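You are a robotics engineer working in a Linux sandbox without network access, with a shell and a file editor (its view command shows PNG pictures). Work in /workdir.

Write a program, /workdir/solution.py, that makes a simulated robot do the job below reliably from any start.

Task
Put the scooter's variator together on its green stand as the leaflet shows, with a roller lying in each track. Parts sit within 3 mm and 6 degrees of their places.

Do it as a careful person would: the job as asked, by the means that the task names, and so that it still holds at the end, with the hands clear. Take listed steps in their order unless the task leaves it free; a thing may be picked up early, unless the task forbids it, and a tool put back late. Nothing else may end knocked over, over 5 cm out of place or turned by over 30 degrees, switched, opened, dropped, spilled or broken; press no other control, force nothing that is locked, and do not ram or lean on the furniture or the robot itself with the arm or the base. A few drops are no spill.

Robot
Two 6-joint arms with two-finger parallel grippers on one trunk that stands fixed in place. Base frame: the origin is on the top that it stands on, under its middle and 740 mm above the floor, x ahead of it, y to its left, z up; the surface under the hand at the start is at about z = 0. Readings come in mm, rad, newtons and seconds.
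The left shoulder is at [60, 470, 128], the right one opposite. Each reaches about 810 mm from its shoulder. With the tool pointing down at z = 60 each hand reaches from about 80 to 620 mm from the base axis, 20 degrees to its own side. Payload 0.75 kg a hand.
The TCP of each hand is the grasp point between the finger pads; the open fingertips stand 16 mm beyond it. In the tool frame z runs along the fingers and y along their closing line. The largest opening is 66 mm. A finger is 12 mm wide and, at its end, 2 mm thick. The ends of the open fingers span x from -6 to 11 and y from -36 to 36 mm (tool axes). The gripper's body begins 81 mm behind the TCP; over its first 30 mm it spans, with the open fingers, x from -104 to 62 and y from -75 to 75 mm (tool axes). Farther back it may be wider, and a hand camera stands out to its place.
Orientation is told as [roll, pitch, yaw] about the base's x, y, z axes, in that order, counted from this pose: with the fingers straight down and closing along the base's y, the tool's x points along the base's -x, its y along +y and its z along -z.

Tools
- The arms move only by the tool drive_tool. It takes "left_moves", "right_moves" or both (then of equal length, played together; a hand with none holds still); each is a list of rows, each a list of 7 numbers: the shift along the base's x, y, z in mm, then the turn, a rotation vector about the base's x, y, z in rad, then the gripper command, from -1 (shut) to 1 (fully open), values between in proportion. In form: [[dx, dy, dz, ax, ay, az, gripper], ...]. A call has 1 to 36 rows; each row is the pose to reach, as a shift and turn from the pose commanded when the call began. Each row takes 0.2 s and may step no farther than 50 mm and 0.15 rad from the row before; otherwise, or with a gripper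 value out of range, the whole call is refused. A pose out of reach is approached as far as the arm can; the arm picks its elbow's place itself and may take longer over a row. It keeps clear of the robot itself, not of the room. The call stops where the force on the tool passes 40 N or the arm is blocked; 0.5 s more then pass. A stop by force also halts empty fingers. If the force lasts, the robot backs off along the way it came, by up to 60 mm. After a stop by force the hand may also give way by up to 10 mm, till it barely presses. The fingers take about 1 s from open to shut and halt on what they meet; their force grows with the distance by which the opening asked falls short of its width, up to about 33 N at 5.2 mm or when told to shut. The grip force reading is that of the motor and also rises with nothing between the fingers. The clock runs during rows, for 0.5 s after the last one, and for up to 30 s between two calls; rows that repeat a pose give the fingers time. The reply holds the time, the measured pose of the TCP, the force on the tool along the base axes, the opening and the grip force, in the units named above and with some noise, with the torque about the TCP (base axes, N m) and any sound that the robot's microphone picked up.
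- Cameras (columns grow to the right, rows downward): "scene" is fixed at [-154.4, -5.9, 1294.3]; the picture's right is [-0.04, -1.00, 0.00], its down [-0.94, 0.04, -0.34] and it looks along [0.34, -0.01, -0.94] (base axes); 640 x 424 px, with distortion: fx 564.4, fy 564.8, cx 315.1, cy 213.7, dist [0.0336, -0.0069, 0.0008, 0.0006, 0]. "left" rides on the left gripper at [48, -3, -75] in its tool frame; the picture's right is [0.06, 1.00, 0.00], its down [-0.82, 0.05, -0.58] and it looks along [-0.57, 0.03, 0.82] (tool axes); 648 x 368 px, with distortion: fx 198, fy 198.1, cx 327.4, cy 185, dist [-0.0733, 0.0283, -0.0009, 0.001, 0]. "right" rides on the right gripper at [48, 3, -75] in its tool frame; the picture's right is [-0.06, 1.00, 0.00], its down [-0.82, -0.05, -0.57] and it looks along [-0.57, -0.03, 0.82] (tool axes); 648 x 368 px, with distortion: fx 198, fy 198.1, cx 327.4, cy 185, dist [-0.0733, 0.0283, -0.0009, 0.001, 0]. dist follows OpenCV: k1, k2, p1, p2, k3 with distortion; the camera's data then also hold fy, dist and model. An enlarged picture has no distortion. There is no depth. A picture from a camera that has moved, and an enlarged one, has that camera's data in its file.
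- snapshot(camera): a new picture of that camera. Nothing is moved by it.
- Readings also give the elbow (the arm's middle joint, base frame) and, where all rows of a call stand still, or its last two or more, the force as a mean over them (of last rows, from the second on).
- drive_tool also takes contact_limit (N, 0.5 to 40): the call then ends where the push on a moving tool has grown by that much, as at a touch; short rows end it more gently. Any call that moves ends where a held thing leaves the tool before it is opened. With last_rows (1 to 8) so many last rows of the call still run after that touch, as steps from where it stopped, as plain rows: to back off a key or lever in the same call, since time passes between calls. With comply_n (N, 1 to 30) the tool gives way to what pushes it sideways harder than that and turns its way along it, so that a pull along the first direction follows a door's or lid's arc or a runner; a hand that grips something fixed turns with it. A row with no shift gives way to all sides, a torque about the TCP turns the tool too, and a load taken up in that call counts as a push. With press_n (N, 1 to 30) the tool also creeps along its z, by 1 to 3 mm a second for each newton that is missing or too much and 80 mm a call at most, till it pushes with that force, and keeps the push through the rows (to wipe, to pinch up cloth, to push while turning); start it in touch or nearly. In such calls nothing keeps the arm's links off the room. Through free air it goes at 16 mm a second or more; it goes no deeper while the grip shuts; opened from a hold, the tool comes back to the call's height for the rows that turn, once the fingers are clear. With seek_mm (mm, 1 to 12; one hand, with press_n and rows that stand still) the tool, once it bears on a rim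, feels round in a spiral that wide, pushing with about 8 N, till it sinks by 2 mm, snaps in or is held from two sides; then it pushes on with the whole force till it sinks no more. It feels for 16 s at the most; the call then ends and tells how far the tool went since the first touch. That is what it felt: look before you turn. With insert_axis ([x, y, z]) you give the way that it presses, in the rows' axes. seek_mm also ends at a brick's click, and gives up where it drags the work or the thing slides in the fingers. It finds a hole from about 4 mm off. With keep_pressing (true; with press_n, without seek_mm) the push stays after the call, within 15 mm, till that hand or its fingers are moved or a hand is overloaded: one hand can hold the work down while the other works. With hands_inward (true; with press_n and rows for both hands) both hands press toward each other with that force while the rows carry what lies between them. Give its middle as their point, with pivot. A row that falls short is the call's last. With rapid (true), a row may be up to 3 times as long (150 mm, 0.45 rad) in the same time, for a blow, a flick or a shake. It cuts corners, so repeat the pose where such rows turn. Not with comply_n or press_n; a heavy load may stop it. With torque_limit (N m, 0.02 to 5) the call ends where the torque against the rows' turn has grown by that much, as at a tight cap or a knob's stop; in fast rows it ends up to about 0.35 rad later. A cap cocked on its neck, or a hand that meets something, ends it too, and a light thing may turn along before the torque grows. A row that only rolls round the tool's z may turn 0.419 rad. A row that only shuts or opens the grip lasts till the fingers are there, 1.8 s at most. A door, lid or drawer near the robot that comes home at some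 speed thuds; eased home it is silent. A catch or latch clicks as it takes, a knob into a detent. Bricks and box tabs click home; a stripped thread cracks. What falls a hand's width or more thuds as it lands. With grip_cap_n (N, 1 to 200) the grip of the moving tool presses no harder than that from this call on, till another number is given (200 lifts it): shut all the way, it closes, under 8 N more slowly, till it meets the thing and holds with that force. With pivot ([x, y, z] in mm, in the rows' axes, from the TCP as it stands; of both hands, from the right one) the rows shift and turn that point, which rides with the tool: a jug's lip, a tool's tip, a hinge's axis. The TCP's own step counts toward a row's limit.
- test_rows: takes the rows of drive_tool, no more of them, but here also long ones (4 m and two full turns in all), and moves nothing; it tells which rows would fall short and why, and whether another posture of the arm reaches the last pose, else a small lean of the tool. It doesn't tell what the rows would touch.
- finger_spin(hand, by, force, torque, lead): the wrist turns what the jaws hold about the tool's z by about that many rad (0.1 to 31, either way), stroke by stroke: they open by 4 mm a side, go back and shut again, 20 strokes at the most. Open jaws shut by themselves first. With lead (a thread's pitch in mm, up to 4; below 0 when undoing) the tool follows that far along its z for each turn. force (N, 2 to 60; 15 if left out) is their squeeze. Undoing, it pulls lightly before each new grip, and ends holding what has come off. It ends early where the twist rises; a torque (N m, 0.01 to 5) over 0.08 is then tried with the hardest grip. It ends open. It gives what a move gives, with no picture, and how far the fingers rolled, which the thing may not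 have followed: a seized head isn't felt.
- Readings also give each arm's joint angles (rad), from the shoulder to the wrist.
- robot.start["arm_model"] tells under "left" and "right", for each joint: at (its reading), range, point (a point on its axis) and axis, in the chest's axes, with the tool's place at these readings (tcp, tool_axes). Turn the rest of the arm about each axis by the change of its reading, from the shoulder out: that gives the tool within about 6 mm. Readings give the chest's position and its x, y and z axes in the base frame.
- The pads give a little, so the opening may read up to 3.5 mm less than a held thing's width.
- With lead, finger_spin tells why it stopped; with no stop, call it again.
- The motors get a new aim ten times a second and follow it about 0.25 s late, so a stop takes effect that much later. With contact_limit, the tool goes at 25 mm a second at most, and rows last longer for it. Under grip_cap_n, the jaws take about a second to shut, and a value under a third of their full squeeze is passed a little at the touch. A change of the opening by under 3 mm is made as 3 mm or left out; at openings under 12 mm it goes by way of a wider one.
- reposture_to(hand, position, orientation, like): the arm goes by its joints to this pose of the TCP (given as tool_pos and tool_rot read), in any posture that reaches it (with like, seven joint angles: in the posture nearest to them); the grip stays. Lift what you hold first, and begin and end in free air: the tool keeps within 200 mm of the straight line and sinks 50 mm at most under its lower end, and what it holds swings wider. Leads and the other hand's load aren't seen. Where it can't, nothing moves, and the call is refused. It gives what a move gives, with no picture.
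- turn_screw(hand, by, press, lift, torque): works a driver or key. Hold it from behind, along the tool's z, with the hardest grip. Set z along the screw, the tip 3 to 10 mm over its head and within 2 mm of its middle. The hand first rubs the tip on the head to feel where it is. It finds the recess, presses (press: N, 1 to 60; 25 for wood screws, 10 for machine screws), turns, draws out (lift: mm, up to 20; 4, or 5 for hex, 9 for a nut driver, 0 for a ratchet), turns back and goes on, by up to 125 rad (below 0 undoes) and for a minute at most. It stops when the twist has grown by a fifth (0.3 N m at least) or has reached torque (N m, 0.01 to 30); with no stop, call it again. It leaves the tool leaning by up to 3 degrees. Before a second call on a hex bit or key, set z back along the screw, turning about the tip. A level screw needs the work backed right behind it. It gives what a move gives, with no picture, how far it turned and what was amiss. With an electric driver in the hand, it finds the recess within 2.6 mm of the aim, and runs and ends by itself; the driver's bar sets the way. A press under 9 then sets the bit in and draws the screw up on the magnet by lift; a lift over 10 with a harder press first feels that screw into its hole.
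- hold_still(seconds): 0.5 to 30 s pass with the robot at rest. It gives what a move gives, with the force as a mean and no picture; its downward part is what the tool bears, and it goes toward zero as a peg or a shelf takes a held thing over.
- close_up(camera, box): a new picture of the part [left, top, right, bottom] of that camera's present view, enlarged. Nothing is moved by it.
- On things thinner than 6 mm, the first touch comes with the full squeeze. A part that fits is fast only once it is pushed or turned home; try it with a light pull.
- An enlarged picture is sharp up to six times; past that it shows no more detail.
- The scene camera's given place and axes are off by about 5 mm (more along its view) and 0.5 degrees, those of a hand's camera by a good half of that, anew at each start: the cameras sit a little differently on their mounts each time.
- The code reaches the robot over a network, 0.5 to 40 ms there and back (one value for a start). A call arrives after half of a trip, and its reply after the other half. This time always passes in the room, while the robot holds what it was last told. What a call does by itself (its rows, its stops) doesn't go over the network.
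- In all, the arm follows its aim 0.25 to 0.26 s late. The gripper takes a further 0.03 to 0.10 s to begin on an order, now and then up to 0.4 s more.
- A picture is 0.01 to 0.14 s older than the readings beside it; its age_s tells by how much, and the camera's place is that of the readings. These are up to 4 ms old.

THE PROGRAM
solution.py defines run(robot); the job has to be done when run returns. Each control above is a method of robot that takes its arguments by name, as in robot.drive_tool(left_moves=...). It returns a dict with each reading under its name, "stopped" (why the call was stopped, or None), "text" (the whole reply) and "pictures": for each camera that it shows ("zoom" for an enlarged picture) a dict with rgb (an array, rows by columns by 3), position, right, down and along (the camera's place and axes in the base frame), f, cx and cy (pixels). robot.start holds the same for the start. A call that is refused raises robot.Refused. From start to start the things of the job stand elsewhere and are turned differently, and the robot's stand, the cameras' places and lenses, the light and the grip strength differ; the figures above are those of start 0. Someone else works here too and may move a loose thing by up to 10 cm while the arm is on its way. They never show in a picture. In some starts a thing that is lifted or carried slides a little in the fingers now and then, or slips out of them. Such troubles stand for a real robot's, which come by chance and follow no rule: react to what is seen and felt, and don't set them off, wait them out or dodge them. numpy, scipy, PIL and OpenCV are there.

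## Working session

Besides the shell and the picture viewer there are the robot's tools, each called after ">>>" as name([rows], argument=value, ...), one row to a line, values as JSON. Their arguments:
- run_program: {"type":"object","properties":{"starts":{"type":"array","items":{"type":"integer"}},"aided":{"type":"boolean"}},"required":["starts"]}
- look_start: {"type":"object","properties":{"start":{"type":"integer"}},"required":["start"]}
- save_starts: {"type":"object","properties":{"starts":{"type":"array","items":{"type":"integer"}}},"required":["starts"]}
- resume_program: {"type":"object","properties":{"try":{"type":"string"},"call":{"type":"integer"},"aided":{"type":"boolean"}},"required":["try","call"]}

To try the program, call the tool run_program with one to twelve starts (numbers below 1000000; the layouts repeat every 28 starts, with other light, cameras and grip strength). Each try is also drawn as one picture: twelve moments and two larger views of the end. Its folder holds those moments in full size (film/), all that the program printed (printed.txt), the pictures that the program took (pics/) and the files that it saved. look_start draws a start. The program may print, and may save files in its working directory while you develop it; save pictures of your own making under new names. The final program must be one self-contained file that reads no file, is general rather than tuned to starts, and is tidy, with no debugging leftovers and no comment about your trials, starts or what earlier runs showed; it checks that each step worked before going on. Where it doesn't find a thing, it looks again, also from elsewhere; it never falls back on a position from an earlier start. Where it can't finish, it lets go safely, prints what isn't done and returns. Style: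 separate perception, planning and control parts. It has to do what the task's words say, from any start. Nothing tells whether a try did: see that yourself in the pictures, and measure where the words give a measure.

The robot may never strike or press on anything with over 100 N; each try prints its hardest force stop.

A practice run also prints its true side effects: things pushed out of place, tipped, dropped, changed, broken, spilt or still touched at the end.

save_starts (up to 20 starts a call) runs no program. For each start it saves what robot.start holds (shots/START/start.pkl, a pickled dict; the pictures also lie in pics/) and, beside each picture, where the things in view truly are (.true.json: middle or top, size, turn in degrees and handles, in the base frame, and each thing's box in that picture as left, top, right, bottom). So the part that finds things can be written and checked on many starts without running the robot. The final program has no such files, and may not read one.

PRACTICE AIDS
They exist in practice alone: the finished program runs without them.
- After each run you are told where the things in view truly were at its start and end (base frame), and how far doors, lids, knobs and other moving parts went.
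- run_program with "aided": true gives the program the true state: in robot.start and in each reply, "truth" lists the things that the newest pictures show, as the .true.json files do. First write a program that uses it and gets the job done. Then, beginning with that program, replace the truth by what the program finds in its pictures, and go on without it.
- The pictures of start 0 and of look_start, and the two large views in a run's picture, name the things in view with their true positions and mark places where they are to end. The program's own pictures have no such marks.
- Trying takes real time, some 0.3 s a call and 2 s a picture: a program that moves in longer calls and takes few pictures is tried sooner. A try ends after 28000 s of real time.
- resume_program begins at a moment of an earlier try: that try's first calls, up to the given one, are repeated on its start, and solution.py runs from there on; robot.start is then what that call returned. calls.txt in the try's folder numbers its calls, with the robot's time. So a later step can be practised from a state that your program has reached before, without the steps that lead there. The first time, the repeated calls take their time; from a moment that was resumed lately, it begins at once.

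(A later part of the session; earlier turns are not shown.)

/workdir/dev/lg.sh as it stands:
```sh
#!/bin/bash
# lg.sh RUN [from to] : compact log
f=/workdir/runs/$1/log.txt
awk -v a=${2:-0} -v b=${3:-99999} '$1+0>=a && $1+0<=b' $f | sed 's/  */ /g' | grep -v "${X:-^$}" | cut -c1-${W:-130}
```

```bash
cd /workdir && cat src/d_finders.py
```

```text
# ----------------------------------------------------------------------------------------------
# Perception: finding the fingers, the pulley and the parts. Poses are in the frame of `view.pose`.
# ----------------------------------------------------------------------------------------------

def match(view, mesh, place, spread, search=0., others=(), centre=(0, 0, 0), **options):
    """Fits a shape that is expected at `place`, first looking for it up to `search` mm around."""
    covers = view.covers_with(others)
    start = expected = inv(view.pose) @ place
    if search:
        radius = search * view.f[0] / max(apply(expected, centre)[2], 20)
        start, _ = search_shift(view, mesh, expected, radius, covers, centre=centre)
        start = pose(expected[:3, :3], apply(start, centre) - expected[:3, :3] @ centre)
    fit = fit_shape(view, mesh, start, spread, covers, expected=expected, **options)
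    return fit._replace(pose=view.pose @ fit.pose)


def find_fingers(view, expected, width):
    """The hand's pose in the camera's frame, from the outline of the open fingers."""
    mesh = finger_mesh(width)
    fits = []
    for depth in np.arange(-9, 10, 3):
        start = shift(z=depth) @ expected
        samples = edge_samples(view, mesh, start, count=100, outline_only=True)
        start, _ = search_shift(view, mesh, start, 0.1 * view.f[0], samples=samples)
        fits.append(fit_shape(view, mesh, pose(expected[:3, :3], start[:3, 3]), spread_of(0.3, 5), expected=expected,
                              reaches=(16, 12, 8, 6, 4, 4, 3, 3, 3), outline_only=True))
    return max(fits, key=lambda fit: fit.score)


def find_stand(view, base):
    """The middle of the greenest patch of the stand's size on the work top."""
    cell = 4.
    xs, ys = np.meshgrid(np.arange(120, 480, cell), np.arange(-400, 400, cell), indexing='ij')
    grid = apply(base, np.stack([xs, ys, np.full_like(xs, 19)], -1))
    pixels = view.pixels_of(grid)
    red, green, blue = np.moveaxis(np.log(view.sample(pixels)), -1, 0)
    greenness = np.clip(green - (red + blue) / 2, 0, 0.25) * view.inside(pixels)
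    radius = np.hypot(*np.mgrid[-20:21, -20:21]) * cell
    ring = (((radius > 50) & (radius < 75)) - 1.5 * (radius < 35)).astype(np.float32)
    response = cv2.filter2D(greenness.astype(np.float32), -1, ring, borderType=cv2.BORDER_CONSTANT)
    return grid[np.unravel_index(response.argmax(), response.shape)] * [1, 1, 0]


def find_pulley(view, place, turns=(0,)):
    """The pulley's pose, looked for round a rough place, nearer and farther too, and at each of these turns."""
    centre, expected, starts = 50 * Z, inv(view.pose) @ place, []
    middle = apply(expected, centre)
    for depth in (0, -18, 18, -36):
        found = [search_shift(view, PULLEY, shift(*depth * unit(middle)) @ expected @ pose(rot_z(turn)),
                              45 * view.f[0] / middle[2], view.covers, 5, centre) for turn in turns]
        starts += [start for start, _ in sorted(found, key=lambda pair: -pair[1])[:5]]
    for _ in range(3):
        fits = [fit_shape(view, PULLEY, start, spread_of(6, 20), view.covers, (14, 10, 8, 6, 5, 4, 3, 3, 3))
                for start in starts]
        best = max(fits, key=lambda fit: fit.score * (fit.count > 120))
        starts = [best.pose]
    return best._replace(pose=view.pose @ best.pose)


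def is_pulley(fit):
    return fit.score > 0.45 and fit.count > 120


def find_leaflet(view):
    """The pose of the middle of the leaflet's foot, from the step in brightness along its rim; None if unclear."""
    half, up = LEAFLET_WIDTH / 2, unit(np.array([1, 0, LEAFLET_SLOPE]))
    rim = [(Y * y, up, -X) for y in np.linspace(-half + 8, half - 8, 24)]
    rim += [(Y * half * side + up * s, -side * Y, side * Y) for side in (-1, 1) for s in np.linspace(8, 150, 10)]
    probes = np.array([[point + 4 * inward, point + 4 * outward] for point, inward, outward in rim])
    shifts = np.array(list(product(range(150, 240, 3), range(-100, 101, 3), [0])))
    whiteness, best = np.log(view.rgb[..., 2] + np.float32(8)), (3., None)
    for turn in np.radians(np.arange(-8, 8.1, 1.6)):
        pixels = view.pixels_of(probes @ rot_z(turn).T + shifts[:, None, None])
        values = view.sample(pixels, whiteness)
        scores = np.sum(np.clip(values[..., 0] - values[..., 1], -0.6, 0.6) * view.inside(pixels).all(-1), axis=1)
        if scores.max() > best[0]:
            best = scores.max(), pose(rot_z(turn), shifts[scores.argmax()])
    return best[1]


def likeness(kind, colours):
    """How much each colour stands out in the way that this kind of part does."""
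    red, green, blue = np.moveaxis(np.log(colours + np.float32(8)), -1, 0)
    if kind in ('slide', 'plate'):
        return -(red + green) / 2
    return {'roller': red - green, 'collar': green - blue, 'boss': 1.5 * blue - 0.5 * red}[kind]


def find_spots(view, kind, middle, radius, least=0.12):
    """Places round a point where a small patch has the colour of this kind of part, the clearest first."""
    cell, length, blur, height = {'plate': (4, 29, 4, 20), 'boss': (1, 51, 4, 30)}.get(kind, (1, 35, 3, 14))
    steps = np.arange(-radius, radius + 1, cell)
    grid = np.stack(np.meshgrid(middle[0] + steps, middle[1] + steps, [height], indexing='ij'), -1)[:, :, 0]
    pixels = view.pixels_of(grid)
    colours = cv2.GaussianBlur(view.rgb.astype(np.float32), (0, 0), 0.7)
    value = likeness(kind, view.sample(pixels, colours))
    value[~view.inside(pixels)] = np.median(likeness(kind, colours))
    background = np.full_like(value, -np.inf)
    for angle in np.arange(12) * np.pi / 12:
        ends = [np.round(length // 2 * (1 + s * np.array([np.cos(angle), np.sin(angle)]))).astype(int) for s in (-1, 1)]
        line = cv2.line(np.zeros((length, length), np.uint8), *(end.tolist() for end in ends), 1)
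        background = np.maximum(background, cv2.morphologyEx(value, cv2.MORPH_OPEN, line))
    response = cv2.GaussianBlur(value - background, (0, 0), blur)
    peaks = (response >= cv2.dilate(response, np.ones((21, 21), np.uint8))) & (response > least)
    spots = grid[peaks][np.argsort(-response[peaks])]
    return spots[~hidden(apply(inv(view.pose), spots), view.covers)]


def colour_fit(view, kind, place, covers):
    """How well the part's colour fills its shape and ends at its outline, up to 1; 0 if it is not that part's."""
    mesh, seen = MESHES[kind], inv(view.pose) @ place
    distance, steps = np.linalg.norm(seen[:3, 3]), np.linspace(-1, 1, 35) * (mesh.radius + 4)
    grid = np.stack(np.meshgrid(steps, steps, [distance]), -1).reshape(-1, 3) @ swing(Z, seen[:3, 3]).T
    pixels = view.project(grid)
    on = hidden(3 * grid, [(mesh, seen)])
    near, around = (cv2.dilate(on.reshape(35, 35).astype(np.uint8), np.ones((n, n), np.uint8)).ravel() for n in (3, 7))
    framed = view.inside(pixels) & ~hidden(grid, view.covers)
    if framed[on].mean() < 0.8:
        return 0.
    shown = framed & ~hidden(grid * (1 - 5 / distance), covers)
    if shown[on].mean() < (0.7 if kind == 'boss' else 0.25):
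        return 0.
    on, off = on & shown, (around > near) & framed
    red, green, blue = np.log(view.sample(pixels, view.rgb) + 8.).T
    if kind == 'boss':
        steely = np.percentile(blue[on], 93) > np.median(blue[off]) and np.percentile((red - blue)[on], 10) < 0.3
        return steely * (0.55 if on_pulley(place[:3, 3]) else 0.8)
    if kind == 'plate':
        return 0.8 * (np.mean((np.abs(red - blue) > 0.7)[on]) < 0.03)
    orange = np.mean((red - green > 0.9 * (green - blue))[on]) > 0.25
    if kind in ('roller', 'collar') and orange != (kind == 'roller'):
        return 0.
    value, least = red - blue, 0.17
    if kind == 'slide':
        value, least = (-(red + green) / 2, 0.4) if on_pulley(place[:3, 3]) else (0.5 * red + 2.5 * blue - 4 * green, 0.2)
    inner, outer = np.median(value[on]), np.median(value[off])
    level = (inner + outer) / 2
    return float(np.mean(value[on] > level) - np.mean(value[off] > level)) if inner - outer > least else 0.


def reaches_at(scale):
    """How far to look for a part's edges, round by round, in a picture with so many pixels a millimetre."""
    return [max(round(mm * scale), 3) for mm in (2.5, 2, 1.5, 1.2, 0.9, 0.6, 0.4, 0, 0)]


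def recognise(view, kind, spot, scene, known=None):
    """The part of this kind that rests near a spot (or still has about its `known` pose), or None."""
    mesh, others, to_camera, eye = MESHES[kind], scene.bodies(), inv(view.pose), view.pose[:3, 3]
    covers = view.covers_with(others)
    scale = view.f[0] / np.linalg.norm(spot - eye)
    radius = {'roller': 9, 'slide': 9, 'collar': 14}.get(kind, 22) * scale

    def located(place):
        found, quality = search_shift(view, mesh, to_camera @ place, radius, covers, max(round(scale), 3))
        return quality, pose(place[:3, :3], view.at_height((view.pose @ found)[:3, 3], place[2, 3]))

    def refined(place, tilt=1., sink=0.6):
        spread = spread_of([tilt, tilt, 15], [8, 8, sink], place[:3, :3].T)
        return match(view, mesh, place, spread, others=others, reaches=reaches_at(scale))

    def bevel_evidence(fit):
        expected_up = Z if known is None else known[:3, 2]
        return (fit.score - 0.4) * fit.count * (1 + 0.1 * fit.pose[:3, 2] @ (Z + expected_up))
    guesses = []
    for (matrix, lift, span), floor in product(RESTS[kind], scene.floors_near(spot, 25)):
        for yaw in np.radians(np.arange(0, span, {'slide': 20, 'roller': 15}.get(kind, 10))):
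            quality, place = located(pose(rot_z(yaw) @ matrix, view.at_height(spot, floor + lift)))
            if floor in scene.floors_near(place[:3, 3], 7):
                guesses.append((quality, place))
    guesses = sorted(guesses, key=lambda guess: -guess[0])[:20 if kind == 'slide' else 8]
    fits = [refined(place) for _, place in guesses + ([] if known is None else [located(known)])]
    rated = []
    for fit in sorted(fits, key=evidence, reverse=True)[:4]:
        if kind == 'slide':
            fit = max(fit, refined(fit.pose @ UPSIDE_DOWN), key=bevel_evidence)
        depths = (0,) if known is None else (0, -3, 3, -7, 7)
        starts = [shift(*depth * unit(spot - eye)) @ fit.pose for depth in depths if fit.score > 0.3]
        leaning = max((refined(start, 8, 2) for start in starts), key=lambda fit: fit.score, default=fit)
        fit = leaning if leaning.score > fit.score + 0.06 else fit
        colour = colour_fit(view, kind, fit.pose, covers) if fit.score > 0.45 else 0
        colour = max(colour, {'slide': 0.7, 'boss': 0.55}.get(kind, 0) * (known is not None))
        rated.append((evidence(fit) * colour, colour, fit))
    _, colour, fit = max(rated, key=lambda entry: entry[0], default=(0, 0, None))
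    return Part(kind, fit.pose) if is_part(colour, fit) else None


def is_part(colour, fit):
    return colour > 0.5 and fit.score + 0.5 * colour > 0.95


def find_held(view, kind, hand, expected, others, radius):
    """The pose in the hand of a part that the fingers hold up to `radius` mm off what is expected, or None."""
    axes = expected[:3, :3].T
    starts = [turned(expected, rot(Y * turn)) for turn in ((0,) if kind == 'roller' else (0, -0.15, 0.15))]
    fits = [match(view, MESHES[kind], hand @ start, spread_of([1.5, 6, 3], [3, 0.6, 1.5], axes), search, others,
                  reaches=(14, 10, 8, 6, 5, 4, 3, 3, 3)) for start in starts for search in (0, radius)]
    best = max(fits, key=lambda fit: fit.score * np.sqrt(fit.count))
    return inv(hand) @ best.pose if best.score > 0.4 else None


def lies_in(seat, place, distance, degrees):
    """Whether a part's pose is this near to that of its seat."""
    error = inv(seat.pose) @ place
    turn = np.arccos(min(abs(error[2, 2]), 1))
    if seat.kind in SPINS:
        turn = min(np.linalg.norm(rotvec(rot_z(spin) @ error[:3, :3])) for spin in SPINS[seat.kind])
    return np.linalg.norm(error[:3, 3]) < distance and turn < np.radians(degrees)


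def is_seated(view, seat, others):
    """Whether a part is seen to lie in this seat."""
    spread = spread_of(2, [2, 2, 1.5], seat.pose[:3, :3].T)
    fit = max((match(view, MESHES[seat.kind], seat.pose, spread, search, others) for search in (0, 3)),
              key=lambda fit: fit.score)
    coloured = seat.kind == 'boss' or colour_fit(view, seat.kind, fit.pose, view.covers_with(others)) > 0.3
    return coloured and fit.score > 0.52 and lies_in(seat, fit.pose, 2.5, 5.5)


def stray_spots(view, kind, scene):
    """Where to look for a stray: all round the pulley for a grey part, else where its colour is unaccounted for."""
    if kind in ('boss', 'plate'):
        return apply(scene.pulley, [62 * Z] + [rot_z(angle) @ [28, 0, 62] for angle in TRACK_ANGLES])
    steps = np.arange(-50, 51.)
    grid = np.stack(np.meshgrid(steps, steps, [62]), -1)[:, :, 0]
    points = apply(scene.pulley, grid)
    value = likeness(kind, view.sample(view.pixels_of(points), view.rgb))
    known = hidden(2 * apply(inv(view.pose), points.reshape(-1, 3)), view.covers_with(scene.bodies()[1:]))
    value[known.reshape(value.shape) | (np.hypot(grid[..., 0], grid[..., 1]) > 48)] = np.median(value)
    return [points.reshape(-1, 3)[cv2.GaussianBlur(value, (0, 0), 4).argmax()]]


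def refit(view, kind, place, others):
    """Fits a part that need not rest squarely, from about this pose."""
    scale = view.f[0] / np.linalg.norm((place - view.pose)[:3, 3])
    spread = spread_of(6, [1.5, 1.5, 3], place[:3, :3].T)
    return max((match(view, MESHES[kind], shift(z=height) @ place, spread, search, others, reaches=reaches_at(scale))
                for height in (-3, 0, 3) for search in (0, 3)), key=evidence)


def find_stray(view, kind, spot, scene):
    """The fit of a part of this kind that lies anyhow near a spot, or has stuck over a seat there; or None."""
    mesh, others, eye = MESHES[kind], scene.bodies(), view.pose[:3, 3]
    scale = view.f[0] / np.linalg.norm(spot - eye)
    covers, step = view.covers_with(others), max(round(scale), 3)
    discount(view, covers, step)
    guesses = [search_shift(view, mesh, inv(view.pose) @ pose(axes, spot + height * Z), 15 * scale, view.covers, step)
               for axes, height in zip(Rotation.random(600, random_state=0).as_matrix(), cycle((-3, 4, 11)))]
    starts = [view.pose @ place for place, _ in sorted(guesses, key=lambda guess: -guess[1])[:20]]
    starts += [shift(z=height) @ seat.pose for seat in map(scene.seat, scene.vacant()[:1])
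               if seat.kind == kind and np.linalg.norm((seat.pose[:3, 3] - spot)[:2]) < 15 for height in range(2, 25, 4)]
    fits = [match(view, mesh, start, spread_of(15, 6), 0, others, reaches=reaches_at(scale)) for start in starts]
    fits = [refit(view, kind, fit.pose, others) for fit in sorted(fits, key=evidence, reverse=True)[:5]]
    rated = [(colour_fit(view, kind, fit.pose, covers), fit) for fit in fits]
    colour, fit = max(rated, key=lambda entry: entry[0] * evidence(entry[1]))
    return fit if is_part(colour, fit) and not scene.is_in_line(Part(kind, fit.pose), eye) else None


def find_leaning(view, kind, spot, scene):
    """The part of this kind that leans on something near a spot, outside the pulley; or None."""
    fit = find_stray(view, kind, spot, scene)
    return Part(kind, fit.pose) if fit and np.linalg.norm((fit.pose - scene.pulley)[:2, 3]) > 35 else None


def find_again(view, part, scene):
    """The part as a closer view shows it, or None if it is gone."""
    kind, spot = part.kind, part.pose[:3, 3]
    if on_pulley(spot):
        fit = refit(view, kind, part.pose, scene.bodies())
        return Part(kind, fit.pose) if fit.score > 0.45 else None
    seen = recognise(view, kind, spot, scene, part.pose)
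    return seen if seen or kind == 'slide' else find_leaning(view, kind, spot, scene)
```

```bash
cd /workdir && bash dev/lg.sh 043_start276 340 382 | head -50; echo ======; bash dev/lg.sh 043_start281 389 440 | head -60
```

```text
340 480 PLAN plate right lean 0 open 34 cost 0.13 tips (-19,-214,21) spot False way 2
341 486 down (-0.2,-0.7,-1.0) bias (0,-4,2,1,-1,-0)
342 486 hov plate (-19,-214,17) -> (-17.7,-214.9,17.1) z(0.0,-0.0,1.0) yaw -0 fit 0.80 997 col 0.80
342 486 PLAN plate right lean 0 open 34 cost 0.01 tips (-18,-215,21) spot False way 1
343 490 trim (0.02,0.21,0.08)
343 490 align (-0.2,-0.1,0.0) -1.2 (0.9,-1.5,-0.1)
344 492 lower (-0.6,-0.4,0.9) z 22.2 F (1,-1,-1)
345 493 grip 0.0 -> 22.0
347 497 STOPPED stopped in row 12 (right hand): the held thing left the tool; the commanded pose is now the measured one
347 497 PRINT Setback: the right arm was stopped: stopped in row 12 (right hand): the held thing left the tool; the commanded pose
352 503 grip 66.0 -> 66.1
359 509 PRINT Setback: the pulley is not where it was
382 529 PRINT Setback: the pulley is not where it was
======
389 550 PLAN plate right lean 0 open 34 cost 0.14 tips (-18,-214,21) spot False way 2
390 556 down (0.7,0.3,0.1) bias (0,-1,0,-0,2,-2)
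391 556 hov plate (-17,-214,17) -> (-15.4,-213.9,18.0) z(0.0,0.0,1.0) yaw -0 fit 0.75 995 col 0.80
391 556 PLAN plate right lean 0 open 34 cost 0.01 tips (-15,-214,22) spot False way 1
392 560 trim (0.14,0.31,-0.12)
392 560 align (0.1,0.5,-0.1) -0.6 (-0.7,-2.0,0.2)
393 563 lower (-0.3,-0.9,0.1) z 22.3 F (-1,-0,0)
394 564 grip 0.0 -> 22.1
396 569 down (-0.6,1.0,-0.4) bias (0,-2,2,0,0,-1)
397 569 held plate d(0.1,0.1,-0.0) turn(-1.6,0.2,0.2) w 22.0 best 0.68
398 569 pulley (0.1,-0.6,0.4) -0.8 0.59 217
399 572 down (-0.1,-0.8,-1.2) bias (0,-4,3,0,-2,-1)
400 572 held plate d(0.1,0.0,-0.0) turn(0.1,-0.0,0.1) w 22.0 best 0.70
401 572 pulley (0.4,-0.6,-0.1) -0.9 0.58 236
402 575 trim (-0.79,-0.53,0.08)
403 578 trim (-0.14,-0.24,-0.12)
403 578 align (-0.1,-0.1,-0.1) 5.5 (-0.1,-0.1,0.2)
404 580 dip (-0.0,-0.1,0.2) z 82.4 F (2,2,-2)
405 582 lower (0.1,0.1,0.8) z 67.5 F (-1,1,-1)
406 582 held@ plate d(0.1,-0.0,-0.2) turn(0.2,0.5,0.2) w 22.0 best 0.70
406 582 HOME plate True
407 583 grip 27.9 -> 27.9
409 585 PRINT Setback: the pulley is not where it was
414 590 grip 66.0 -> 66.0
431 604 rec plate (-70,292,20) -> None fit 0.18 646 col 0.00
432 604 rec plate (-386,216,20) -> None fit 0.23 556 col 0.00
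435 609 PRINT Setback: the pulley is not where it was
```

```bash
cd /workdir && cat dev/replay.py dev/t_last.py; cat src/b_shapes.py
```

```text
from lib import *
import sys,os
def load(run):
    R=pickle.load(open(f'/workdir/runs/{run}/rec.pkl','rb'))
    for r in R: r['run']=run
    return R
import functools
@functools.lru_cache(None)
def pics(run):
    calls=[int(l.split()[0]) for l in open(f'/workdir/runs/{run}/calls.txt') if l.split()[-1] in('close_up','snapshot')]
    fs=sorted((f for f in glob.glob(f'/workdir/runs/{run}/pics/*.png') if not os.path.basename(f).startswith('000')),key=lambda f:int(os.path.basename(f).split('_')[0]))
    assert len(fs)==len(calls),(len(fs),len(calls))
    return dict(zip(calls,fs))
def view_of(r):
    d=r['view']; f=pics(r['run'])[d['n']]
    P=d['pose']; v=View(dict(rgb=cv2.imread(f)[...,::-1].copy(),f=d['f'][0],fy=d['f'][1],cx=d['centre'][0],cy=d['centre'][1],dist=d['dist'],position=P[:3,3],right=P[:3,0],down=P[:3,1],along=P[:3,2]))
    v.covers=[(finger_mesh(d['width']),d['hic'])]; return v
def M(kind): return PULLEY if kind=='pulley' else MESHES[kind]
def others_of(r): return [(M(k),T) for k,T in r.get('others',[])]
def scene_of(r):
    s=Scene(); o=r.get('others',[]); s.loose=[Part(k,T) for k,T in o if k!='pulley']; s.pulley=next((T for k,T in o if k=='pulley'),np.eye(4)); return s
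def draw(r,v=None,out='same',text=''):
    v=v or view_of(r); out=r['out'] if isinstance(out,str) else out
    b=[(M(r['kind']),inv(v.pose)@out)] if out is not None and 'kind' in r else []
    im=overlay(v,b,v.covers+[(m,inv(v.pose)@T) for m,T in others_of(r)],text=f"{r['run']} {r['view']['n']} {r['op']} {r.get('kind')} {text}")
    if 'spot' in r: cv2.drawMarker(im,tuple(int(x) for x in v.pixels_of(r['spot'])),(255,0,255),cv2.MARKER_CROSS,10)
    return im
if __name__=='__main__':
    ims=[]
    for a in sys.argv[1:]:
        run,ns=a.split(':'); R=load(run)
        for n in map(int,ns.split(',')):
            rs=[r for r in R if r['view']['n']==n]; r=next((r for r in rs if r['out'] is not None),rs[0]); ims.append(draw(r))
    mont(ims,'/tmp/a.png',3,scale=0.8)
from replay import *
ims=[]
for a in sys.argv[1:]:
    run,ns=a.split(':'); P=pics(run)
    for n in ns.split(','):
        k=min(P,key=lambda c:abs(c-int(n))); im=cv2.imread(P[k]); cv2.putText(im,f'{run} {k}',(5,15),0,0.55,(255,255,0),1); ims.append(im)
mont(ims,'/tmp/a.png',3,scale=0.8)
# ----------------------------------------------------------------------------------------------
# Shapes of the things. The pulley's frame lies on the table under its shaft, x away from the label.
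# ----------------------------------------------------------------------------------------------

BOARD_TOP = 9.2
TRACK_ANGLES = np.radians(np.arange(0, 360, 60))
RIB_ANGLES = np.radians([30, 150, 270])
SHAFT_TOP, RIB_TOP, WEDGE_TOP, TRACK_FLOOR, FLANGE_RADIUS = 84.2, 73.3, 54.2, 45.2, 51.02
LEAFLET_WIDTH, LEAFLET_SLOPE = 420., 1.75


def pulley_mesh():
    solids = [block((-69.6, 69.6), (-74.6, 74.6), (BOARD_TOP, 19.1)),
              block((-66.6, -55.55), (-35, 35), (18, 19.25)),
              lathe([(20, 28), (FLANGE_RADIUS, 38.75), (FLANGE_RADIUS, 42.25), (47, 45.3), (47, 64.65), (46.4, 65.25),
                     (44.75, 65.25), (43.75, 64.25), (43.75, 37), (20, 37)]),
              lathe([(10.77, 30), (15, 30), (15, 54.25), (14, 55.25), (11.77, 55.25), (10.77, 54.25)], 32),
              lathe([(0, 19), (7, 19), (7, SHAFT_TOP - 1.5), (5.5, SHAFT_TOP), (0, SHAFT_TOP)], 32)]
    for angle in RIB_ANGLES:
        solids.append(block((34, 46), (-2, 2), (53, RIB_TOP), 1.4, angle))
        solids.append(block((24, 28.8), (-3.5, 3.5), (53, 58.25), 1.2, angle))
    for angle in TRACK_ANGLES:
        wedge = [[44.2, 0, 37], [44.2, 0, WEDGE_TOP]]
        for tip, z in ((14.75, 37), (14.75, WEDGE_TOP - 1.2), (17.15, WEDGE_TOP)):
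            wedge += [[tip, 0, z]] + [[40.6, s * (40.6 - tip) * np.tan(np.pi / 6), z] for s in (-1, 1)]
        solids.append(convex(wedge, angle + np.pi / 6))
        floor = ((27.1, 36), (27.1, TRACK_FLOOR), (44.2, 53.25), (44.2, 36))
        solids.append(convex([[x, y, z] for y in (-7.36, 7.36) for x, z in floor], angle))
        solids.append(block((11, 27.1), (-7.36, 7.36), (36, TRACK_FLOOR), 0, angle))
    return Mesh(solids)


def slide_mesh():
    """A U that opens along +x, with bevels on top."""
    back = block((-6.05, -1.8), (-5.55, 5.55), (-7.4, 7.4), 1.2)
    legs = [block((-3.1, 6.05), ys, (-7.4, 7.4), 1.2) for ys in ((-5.55, -2.35), (2.35, 5.55))]

    def seam(p):
        return (np.abs(p[:, 0] + 2.45) < 0.7) & (np.abs(p[:, 1]) > 2) & (p[:, 2] < 6.5)
    return Mesh([back, *legs], seam)


def plate_mesh():
    """The origin lies in the underside; the notches are at the ribs' angles."""
    def sweep(start):
        return lambda r: (start + np.arcsin(6.35 / r), start + 2 * np.pi / 3 - np.arcsin(6.35 / r))

    def seam(p):
        from_notch = np.abs(wrap(3 * (np.arctan2(p[:, 1], p[:, 0]) - RIB_ANGLES[0]))) / 3
        return (np.abs(np.hypot(p[:, 0], p[:, 1]) - 28) < 0.5) & (from_notch > 0.22)
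    disc = lathe([(7.3, 0), (28.2, 0), (28.2, 2.45), (11.45, 2.45), (11.45, 10.1), (11.05, 10.5), (7.3, 10.5)])
    wings = [lathe([(27.9, 0), (42.5, 0), (42.5, 2.45), (27.9, 2.45)], 16, sweep(a)) for a in RIB_ANGLES]
    return Mesh([disc, *wings], seam)


def finger_mesh(opening):
    """Both fingers in the hand's frame: the tool's axes, with the origin midway between the tips."""
    def section(side, back):
        return [[x, side * (opening / 2 + y), -back] for x in (-5 - 0.367 * back, 5 + 0.226 * back)
                for y in (-0.14 + 0.103 * back, 1.5 + 0.366 * back)]
    return Mesh([convex(section(side, 0) + section(side, 60)) for side in (-1, 1)])


PULLEY = pulley_mesh()
MESHES = {'boss': Mesh([tube(10.5, 7.25, 38, 0.8, 0.8)]),
          'roller': Mesh([tube(9, 6.3, 14, 0.7, 0.01), tube(6.3, 3.3, 14, 0.01, 0.01)]),
          'slide': slide_mesh(),
          'plate': plate_mesh(),
          'collar': Mesh([tube(12.5, 7.25, 8, 0.4, 0.8)])}
NEEDED = {'plate': 1, 'roller': 6, 'collar': 1, 'slide': 3, 'boss': 1}
RADII = {'plate': 43, 'roller': 11, 'collar': 13, 'slide': 9, 'boss': 20}
RAILS = Mesh([block((-120, 150), (side * 299, side * 311), (0, 29)) for side in (-1, 1)]
             + [block((x - 7, x + 7), (y - 9, y + 9), (0, BOARD_TOP + 2)) for x in (-75, -10) for y in (135, 195, 255)])

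# How each part can lie: its turn, the height of its origin, and the range of yaws that look different.
ON_SIDE = rot(Y * np.pi / 2)
RESTS = {'boss': [(np.eye(3), 19, 1), (ON_SIDE, 10.5, 180)],
         'roller': [(np.eye(3), 7, 1), (ON_SIDE, 9, 180)],
         'collar': [(np.eye(3), 4, 1), (ON_SIDE, 12.5, 180)],
         'plate': [(np.eye(3), 7.8, 120), (np.eye(3), 0, 120)],
         'slide': [(np.eye(3), 7.4, 360), (ON_SIDE, 6.05, 180), (ON_SIDE.T, 6.05, 180), (rot(X * np.pi / 2), 5.55, 360)]}
UPSIDE_DOWN = pose(rot(X * np.pi))
# The turns about their own z in which the parts fit that are not round.
SPINS = {'slide': [0], 'plate': np.radians([0, 120, 240])}

Part = namedtuple('Part', 'kind pose')

# The leaflet's steps, in order. A part first meets the pulley `entry` mm above its seat.
Seat = namedtuple('Seat', 'kind pose entry')
SEATS = ([Seat('boss', shift(z=44.1), 59.1)]
         + [Seat('roller', pose(rot_z(a)) @ pose(rot(X * np.pi / 2), (24.7, 0, WEDGE_TOP)), 9) for a in TRACK_ANGLES]
         + [Seat('slide', pose(rot_z(a)) @ shift(35.3, 0, 61.6), 19.1) for a in RIB_ANGLES]
         + [Seat('plate', shift(z=63.2), 21), Seat('collar', shift(z=77.7), 10.5)])


def within(points, xs, ys, margin=0.):
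    x, y = np.moveaxis(np.asarray(points)[..., :2], -1, 0)
    return (xs[0] - margin < x) & (x < xs[1] + margin) & (ys[0] - margin < y) & (y < ys[1] + margin)


def on_board(points, margin=0.):
    return within(points, (-120, 150), (-310, 310), margin)


def on_pulley(point):
    """Whether the middle of a part at rest lies too high for the work top and the stand."""
    return point[2] > 40


class Scene:
    """What is known to be where. All poses are in the frame that the pulley had when it was first seen."""

    def __init__(self):
        self.pulley, self.leaflet, self.loose, self.seated = np.eye(4), None, [], set()

    def seat(self, index):
        return SEATS[index]._replace(pose=self.pulley @ SEATS[index].pose)

    def vacant(self):
        return [index for index in range(len(SEATS)) if index not in self.seated]

    def strays(self):
        return [part for part in self.loose if on_pulley(part.pose[:3, 3])]

    def parts(self):
        return self.loose + [Part(*self.seat(index)[:2]) for index in self.seated]

    def bodies(self, without=None):
        return [(PULLEY, self.pulley)] + [(MESHES[part.kind], part.pose) for part in self.parts() if part is not without]

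    def missing(self):
        return [kind for kind, count in NEEDED.items() if sum(part.kind == kind for part in self.parts()) < count]

    def forget(self, part):
        self.loose = [other for other in self.loose if other is not part]

    def is_in_line(self, part, eye):
        """Whether, seen from here, the part lies where a known one of its kind does."""
        ray = unit(part.pose[:3, 3] - eye)
        return any(other.kind == part.kind and np.linalg.norm(np.cross(ray, other.pose[:3, 3] - eye)) < 7
                   for other in self.parts())

    def on_stand(self, point, margin=0.):
        return within(apply(inv(self.pulley), point), (-70, 70), (-75, 75), margin)

    def out_from_under(self, part):
        """The shift that takes a part on the stand out from under the pulley's flange."""
        points = apply(inv(self.pulley) @ part.pose, MESHES[part.kind].vertices)
        depth = max(FLANGE_RADIUS - np.hypot(*points[:, :2].T).min(), 0) * (not on_pulley(part.pose[:3, 3]))
        return depth * 1.2 * unit((part.pose - self.pulley)[:2, 3])

    def on_leaflet(self, point):
        foot = shift(205) if self.leaflet is None else self.leaflet
        return within(apply(inv(foot), point), (-4, 400), (-LEAFLET_WIDTH / 2, LEAFLET_WIDTH / 2))

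    def floors_near(self, point, margin):
        """The heights of the surfaces that lie within `margin` of a point."""
        radius = np.linalg.norm((point - self.pulley[:3, 3])[:2])
        surfaces = {0.: not on_board(point, 7 - margin),
                    BOARD_TOP: on_board(point, margin) and not self.on_stand(point, -margin),
                    19.1: self.on_stand(point, margin) and radius > 50 - margin}
        return [height for height, there in surfaces.items() if there]
```

```bash
cd /workdir/dev && python t_last.py 043_start276:351,353,359,375 043_start281:409,413,415,435,401
```

```text
(no output)
```

View /tmp/a.png

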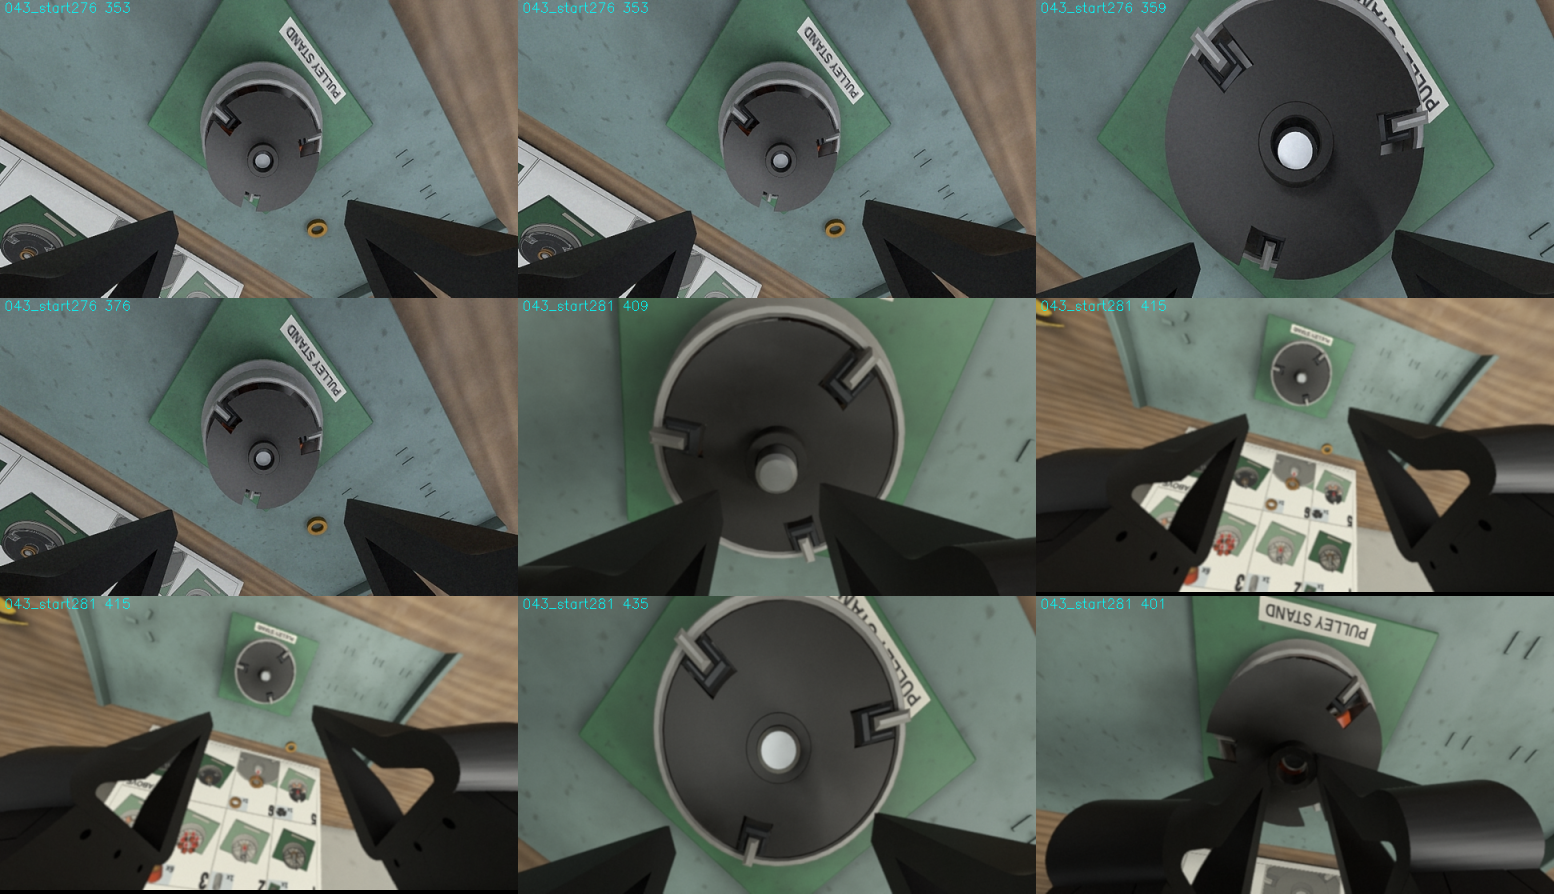

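```bash
cd /workdir && for d in runs/04[023]_start*; do awk '/HOME plate True/{f=1} f&&/ pulley \(/{print $(NF-1), $NF; exit}' $d/log.txt; done | sort | tr '\n' ';'; echo; echo held-plate; grep -h -A1 "held plate" runs/04[023]_start*/log.txt | grep " pulley (" | awk '{print $(NF-1)}' | sort | head -12 | tr '\n' ' '; echo; sed -n '/^class Mesh/,$p' src/a_geometry.py; cat src/c_vision.py
```

```text
0.50 517;0.50 528;0.51 516;0.51 519;0.51 524;0.51 524;0.52 492;0.52 521;0.52 525;0.53 519;0.54 492;0.54 508;0.54 513;0.54 516;0.54 516;0.54 516;0.54 518;0.54 520;0.55 508;0.55 508;0.55 513;0.55 522;0.56 502;0.56 512;0.56 528;0.57 507;0.57 512;
held-plate
0.58 0.59 0.61 0.62 0.63 0.63 0.64 0.65 0.65 0.66 0.66 0.66 
class Mesh:
    """Triangles and the edges between them; `seam` tells edges where solids merge unseen."""

    def __init__(self, solids, seam=None):
        starts = np.cumsum([0] + [len(v) for v, _ in solids])
        self.vertices = np.vstack([v for v, _ in solids]).astype(float)
        self.faces = np.vstack([f + s for (_, f), s in zip(solids, starts)])
        a, b, c = self.vertices[self.faces].transpose(1, 0, 2)
        self.normals = unit(np.cross(b - a, c - a))
        sides = {}
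        for k, (p, q, r) in enumerate(self.faces.tolist()):
            for i, j in ((p, q), (q, r), (r, p)):
                sides.setdefault((min(i, j), max(i, j)), []).append(k)
        shared = {e: f for e, f in sides.items() if len(f) == 2}
        edges, pairs = np.array(list(shared)), np.array(list(shared.values()))
        bend = np.einsum('ij,ij->i', *self.normals[pairs.T])
        keep = bend < 0.9999
        if seam:
            keep &= ~seam(self.vertices[edges].mean(1))
        self.edges, self.pairs, self.sharp = edges[keep], pairs[keep], bend[keep] < 0.94
        self.radius = np.linalg.norm(self.vertices, axis=1).max()


def lathe(profile, n=48, arc=None):
    """Turns an anticlockwise (radius, height) outline about z; arc(radius) may limit the sweep."""
    columns = n + 1 if arc else n
    vertices, faces = [], []
    for i, (r, z) in enumerate(profile):
        angles = np.linspace(*(arc(r) if arc else (0, 2 * np.pi)), n + 1)[:columns]
        vertices += [[r * np.cos(a), r * np.sin(a), z] for a in angles]
        j = (i + 1) % len(profile)
        for k in range(n):
            m = (k + 1) % columns
            if r > 0:
                faces.append([i * columns + k, i * columns + m, j * columns + m])
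            if profile[j][0] > 0:
                faces.append([i * columns + k, j * columns + m, j * columns + k])
    if arc:
        for i in range(1, len(profile) - 1):
            faces += [[0, i * columns, (i + 1) * columns], [n, (i + 1) * columns + n, i * columns + n]]
    return np.array(vertices), np.array(faces)


def tube(outer, inner, length, outer_bevel, inner_bevel):
    h, a, b = length / 2, outer_bevel, inner_bevel
    return lathe([(inner + b, -h), (outer - a, -h), (outer, a - h), (outer, h - a),
                  (outer - a, h), (inner + b, h), (inner, h - b), (inner, b - h)], 40)


def convex(points, turn=0.):
    points = np.array(points, float)
    hull = ConvexHull(points)
    faces = hull.simplices.copy()
    a, b, c = points[faces].transpose(1, 0, 2)
    flipped = np.einsum('ij,ij->i', np.cross(b - a, c - a), hull.equations[:, :3]) < 0
    faces[flipped] = faces[flipped, ::-1]
    return points @ rot_z(turn).T, faces


def block(xs, ys, zs, bevel=0., turn=0.):
    """A box whose top edges may be bevelled."""
    points = [[x, y, z] for x in xs for y in ys for z in (zs[0], zs[1] - bevel)]
    if bevel:
        points += [[x, y, zs[1]] for x in (xs[0] + bevel, xs[1] - bevel)
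                   for y in (ys[0] + bevel, ys[1] - bevel)]
    return convex(points, turn)
# ----------------------------------------------------------------------------------------------
# Perception: fitting a known shape to the edges in a picture
# ----------------------------------------------------------------------------------------------

class View:
    """A picture with its lens, the camera's `pose`, and the `covers` (camera frame) that hide things."""

    def __init__(self, picture):
        self.rgb = np.asarray(picture['rgb'])
        self.f = np.array([picture['f'], picture.get('fy', picture['f'])], float)
        self.centre = np.array([picture['cx'], picture['cy']], float)
        self.dist = np.array(picture.get('dist', np.zeros(5)), float)
        axes = np.array([picture[k] for k in ('right', 'down', 'along')]).T
        self.pose = pose(orthonormal(axes), picture['position'])
        self.size = np.array(self.rgb.shape[1::-1])
        self.smooth = cv2.GaussianBlur(np.sqrt(self.rgb.astype(np.float32) + 8) * 16, (0, 0), 0.8)
        self.maps, self.covers = {}, []

    def project(self, points):
        points = np.asarray(points, float)
        x, y = np.moveaxis(points[..., :2] / np.maximum(points[..., 2:], 1e-3), -1, 0)
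        k1, k2, p1, p2, _ = self.dist
        r2 = x * x + y * y
        gain = 1 + k1 * r2 + k2 * r2 * r2
        return np.stack([x * gain + 2 * p1 * x * y + p2 * (r2 + 2 * x * x),
                         y * gain + p1 * (r2 + 2 * y * y) + 2 * p2 * x * y], -1) * self.f + self.centre

    def rays(self, pixels):
        matrix = np.array([[self.f[0], 0, self.centre[0]], [0, self.f[1], self.centre[1]], [0, 0, 1]])
        flat = cv2.undistortPoints(np.array(pixels, float).reshape(-1, 1, 2), matrix, self.dist)[:, 0]
        return unit(np.c_[flat, np.ones(len(flat))])

    def pixels_of(self, points):
        return self.project(apply(inv(self.pose), points))

    def at_height(self, point, height):
        """The point at this height that is seen in line with another."""
        eye = self.pose[:3, 3]
        return eye + (point - eye) * (height - eye[2]) / (point[2] - eye[2])

    def covers_with(self, bodies):
        return self.covers + [(mesh, inv(self.pose) @ place) for mesh, place in bodies]

    def inside(self, pixels, margin=3):
        return np.all((pixels >= margin) & (pixels <= self.size - 1 - margin), axis=-1)

    def sample(self, pixels, image=None):
        grid = np.asarray(pixels, np.float32)
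        flat = grid.reshape(len(grid), -1, 2)
        image = self.smooth if image is None else image
        values = cv2.remap(image, flat, None, cv2.INTER_LINEAR, borderMode=cv2.BORDER_REPLICATE)
        return values.reshape(grid.shape[:-1] + image.shape[2:])

    def direction_maps(self, step):
        """How clearly an edge of each of eight directions runs near each cell of a coarser grid."""
        if step not in self.maps:
            dx, dy = (cv2.Sobel(self.smooth, cv2.CV_32F, *d) / 8 for d in ((1, 0), (0, 1)))
            xx, yy, xy = (dx * dx).sum(2), (dy * dy).sum(2), (dx * dy).sum(2)
            strength = np.clip((np.sqrt(xx + yy) - 1.2) / 5, 0, 1)
            norm = np.hypot(xx - yy, 2 * xy) + 1e-6
            self.maps[step] = []
            for angle in np.arange(8) * np.pi / 4:
                agreement = np.maximum(((xx - yy) * np.cos(angle) + 2 * xy * np.sin(angle)) / norm, 0) ** 2
                spread = cv2.dilate((strength * agreement).astype(np.float32), np.ones((step | 1,) * 2, np.uint8))
                self.maps[step].append(cv2.GaussianBlur(spread, (0, 0), step / 2)[::step, ::step])
        return self.maps[step]


def hidden(points, bodies, slack=0.35):
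    """Which points (camera frame) lie behind any of the (mesh, pose) bodies."""
    result = np.zeros(len(points), bool)
    distance = np.linalg.norm(points, axis=1)
    rays = points / distance[:, None]
    for mesh, place in bodies:
        along = rays @ place[:3, 3]
        near = np.nonzero(~result & (place[:3, 3] @ place[:3, 3] - along ** 2 < mesh.radius ** 2))[0]
        if not len(near):
            continue
        a, b, c = apply(place, mesh.vertices)[mesh.faces].transpose(1, 0, 2)
        normals = mesh.normals @ place[:3, :3].T
        offset = np.einsum('ij,ij->i', normals, a)
        a, b, c, normals, offset = (v[offset < 0] for v in (a, b, c, normals, offset))
        within = np.ones((len(near), len(a)), bool)
        for p, q in ((a, b), (b, c), (c, a)):
            within &= rays[near].astype(np.float32) @ unit(np.cross(p, q)).T.astype(np.float32) <= 1e-6
        i, j = np.nonzero(within)
        i = near[i]
        depth = offset[j] / np.minimum(np.einsum('ij,ij->i', rays[i], normals[j]), -1e-9)
        result[i[(depth > 0) & (depth < distance[i] - slack)]] = True
    return result


def edge_samples(view, mesh, place, covers=(), count=400, outline_only=False):
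    """Points on the mesh's visible edges and the edges' directions there, in the mesh's frame."""
    vertices = apply(place, mesh.vertices)
    facing = np.einsum('ij,ij->i', mesh.normals @ place[:3, :3].T, vertices[mesh.faces[:, 0]]) < 0
    first, second = facing[mesh.pairs.T]
    wanted = (first != second) | (mesh.sharp & first & (not outline_only))
    edges = mesh.edges[wanted & np.all(vertices[mesh.edges, 2] > 5, axis=1)]
    lengths = np.linalg.norm(np.diff(unit(vertices[edges]), axis=1)[:, 0], axis=1) * view.f[0]
    total = np.cumsum(lengths)
    if not len(total):
        return np.zeros((0, 3)), np.zeros((0, 3))
    marks = np.arange(1, total[-1], max(2., total[-1] / (3 * count)))
    k = np.searchsorted(total, marks)
    a, b = mesh.vertices[edges[k].T]
    points = b + (a - b) * ((total[k] - marks) / np.maximum(lengths[k], 1e-9))[:, None]
    seen = apply(place, points)
    keep = np.nonzero(view.inside(view.project(seen)))[0]
    keep = keep[~hidden(seen[keep], [*covers, (mesh, place)])]
    return points[keep], unit(b - a)[keep]


def image_normals(view, place, points, tangents):
    pixels = view.project(apply(place, points))
    along = unit(view.project(apply(place, points + 0.05 * tangents)) - pixels)
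    return pixels, along[:, ::-1] * [1, -1]


def nearest_edges(view, pixels, normals, reach, full=8.):
    """For each sample the offset along its normal to the likeliest edge, and that edge's weight."""
    line = pixels[:, None] + np.arange(-reach - 2, reach + 3)[:, None] * normals[:, None]
    along = (normals[:, ::-1] * [1, -1])[:, None]
    colours = sum(view.sample(line + t * along) for t in (-2, 0, 2)) / 3
    change = np.linalg.norm(colours[:, 2:] - colours[:, :-2], axis=2) / 2
    left, middle, right = change[:, :-2], change[:, 1:-1], change[:, 2:]
    peak = (middle > left) & (middle >= right) & (middle > 1.6)
    fraction = 0.5 * (left - right) / np.minimum(left - 2 * middle + right, -1e-6)
    offsets = np.arange(-reach, reach + 1) + np.clip(fraction, -0.5, 0.5)
    weights = np.minimum(middle * peak / full, 1)
    best = np.arange(len(pixels)), np.argmax(weights * np.exp(-2 * (offsets / reach) ** 2), axis=1)
    return offsets[best], weights[best]


def edge_cells(view, place, samples, step):
    """Where in the direction maps these edge samples lie: column, row and direction."""
    pixels, normals = image_normals(view, place, *samples)
    directions = np.round(np.arctan2(normals[:, 1], normals[:, 0]) * 8 / np.pi) % 8
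    return np.c_[np.round(pixels / step), directions].astype(int).tolist()


def discount(view, covers, step):
    """Wipes the edges of known bodies from the direction maps."""
    maps = view.direction_maps(step)
    for mesh, place in covers:
        for x, y, direction in edge_cells(view, place, edge_samples(view, mesh, place, covers, 1200), step):
            for k in (-1, 0, 1):
                maps[(direction + k) % 8][max(y - 1, 0):y + 2, max(x - 1, 0):x + 2] = 0


def search_shift(view, mesh, place, radius, covers=(), step=3, centre=(0, 0, 0), samples=None):
    """Swings the pose about the camera, by up to `radius` pixels, to where its edges fit best."""
    cells = edge_cells(view, place, samples or edge_samples(view, mesh, place, covers, 120), step)
    if len(cells) < 12:
        return place, 0.
    maps, n = view.direction_maps(step), int(radius // step)
    total = np.zeros((2 * n + 1, 2 * n + 1), np.float32)
    height, width = maps[0].shape
    for x, y, direction in cells:
        x0, x1, y0, y1 = max(x - n, 0), min(x + n + 1, width), max(y - n, 0), min(y + n + 1, height)
        if x0 < x1 and y0 < y1:
            total[y0 - y + n:y1 - y + n, x0 - x + n:x1 - x + n] += maps[direction][y0:y1, x0:x1]
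    y, x = np.unravel_index(total.argmax(), total.shape)
    middle = apply(place, centre)
    aim = view.rays([view.project(middle) + np.array([x - n, y - n]) * step])[0]
    return pose(swing(middle, aim)) @ place, float(total.max()) / len(cells)


Fit = namedtuple('Fit', 'pose score count')


def evidence(fit):
    return (fit.score - 0.35) * np.sqrt(fit.count)


def fit_shape(view, mesh, place, spread, covers=(), reaches=(8, 6, 5, 4, 3, 3), expected=None,
              count=400, outline_only=False):
    """Refines a pose (camera frame) on the picture's edges.

    `spread` is the covariance of the step (turn, shift; own frame) from the `expected` pose.
    The score is the share of the shape's visible edges that the picture confirms.
    """
    expected = place if expected is None else expected
    prior = np.linalg.inv(spread)
    full = 20. if outline_only else 8.
    for k, reach in enumerate(reaches):
        if k % 3 == 0:
            points, tangents = edge_samples(view, mesh, place, covers, count, outline_only)
            if len(points) < 12:
                return Fit(place, 0., len(points))
        pixels, normals = image_normals(view, place, points, tangents)
        offsets, weights = nearest_edges(view, pixels, normals, reach, full)
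        slope = np.stack([np.sum((view.project(apply(place, points + 1e-3 * e)) - pixels) * normals, 1)
                          for e in np.eye(3)], 1) / 1e-3
        jacobian = np.c_[np.cross(points, slope), slope]
        pull = prior @ pose_step(inv(expected) @ place)
        step = np.zeros(6)
        for _ in range(3):
            weighted = jacobian.T * weights / (1 + ((offsets - jacobian @ step) / (0.3 * reach)) ** 2)
            step = np.linalg.solve(weighted @ jacobian + prior, weighted @ offsets - pull)
        place = place @ step_pose(step)
    agreement = np.exp(-0.5 * ((offsets - jacobian @ step) / 0.8) ** 2)
    return Fit(place, float(np.mean(np.minimum(2.5 * weights, 1) * agreement)), len(points))


def spread_of(turn_degrees, shift_mm, axes=np.eye(3)):
    """A covariance for `fit_shape` from deviations along the given axes (columns, own frame)."""
    sigma = np.r_[np.radians(turn_degrees) * np.ones(3), shift_mm * np.ones(3)]
    both = np.kron(np.eye(2), axes)
    return both @ np.diag(sigma ** 2) @ both.T
```

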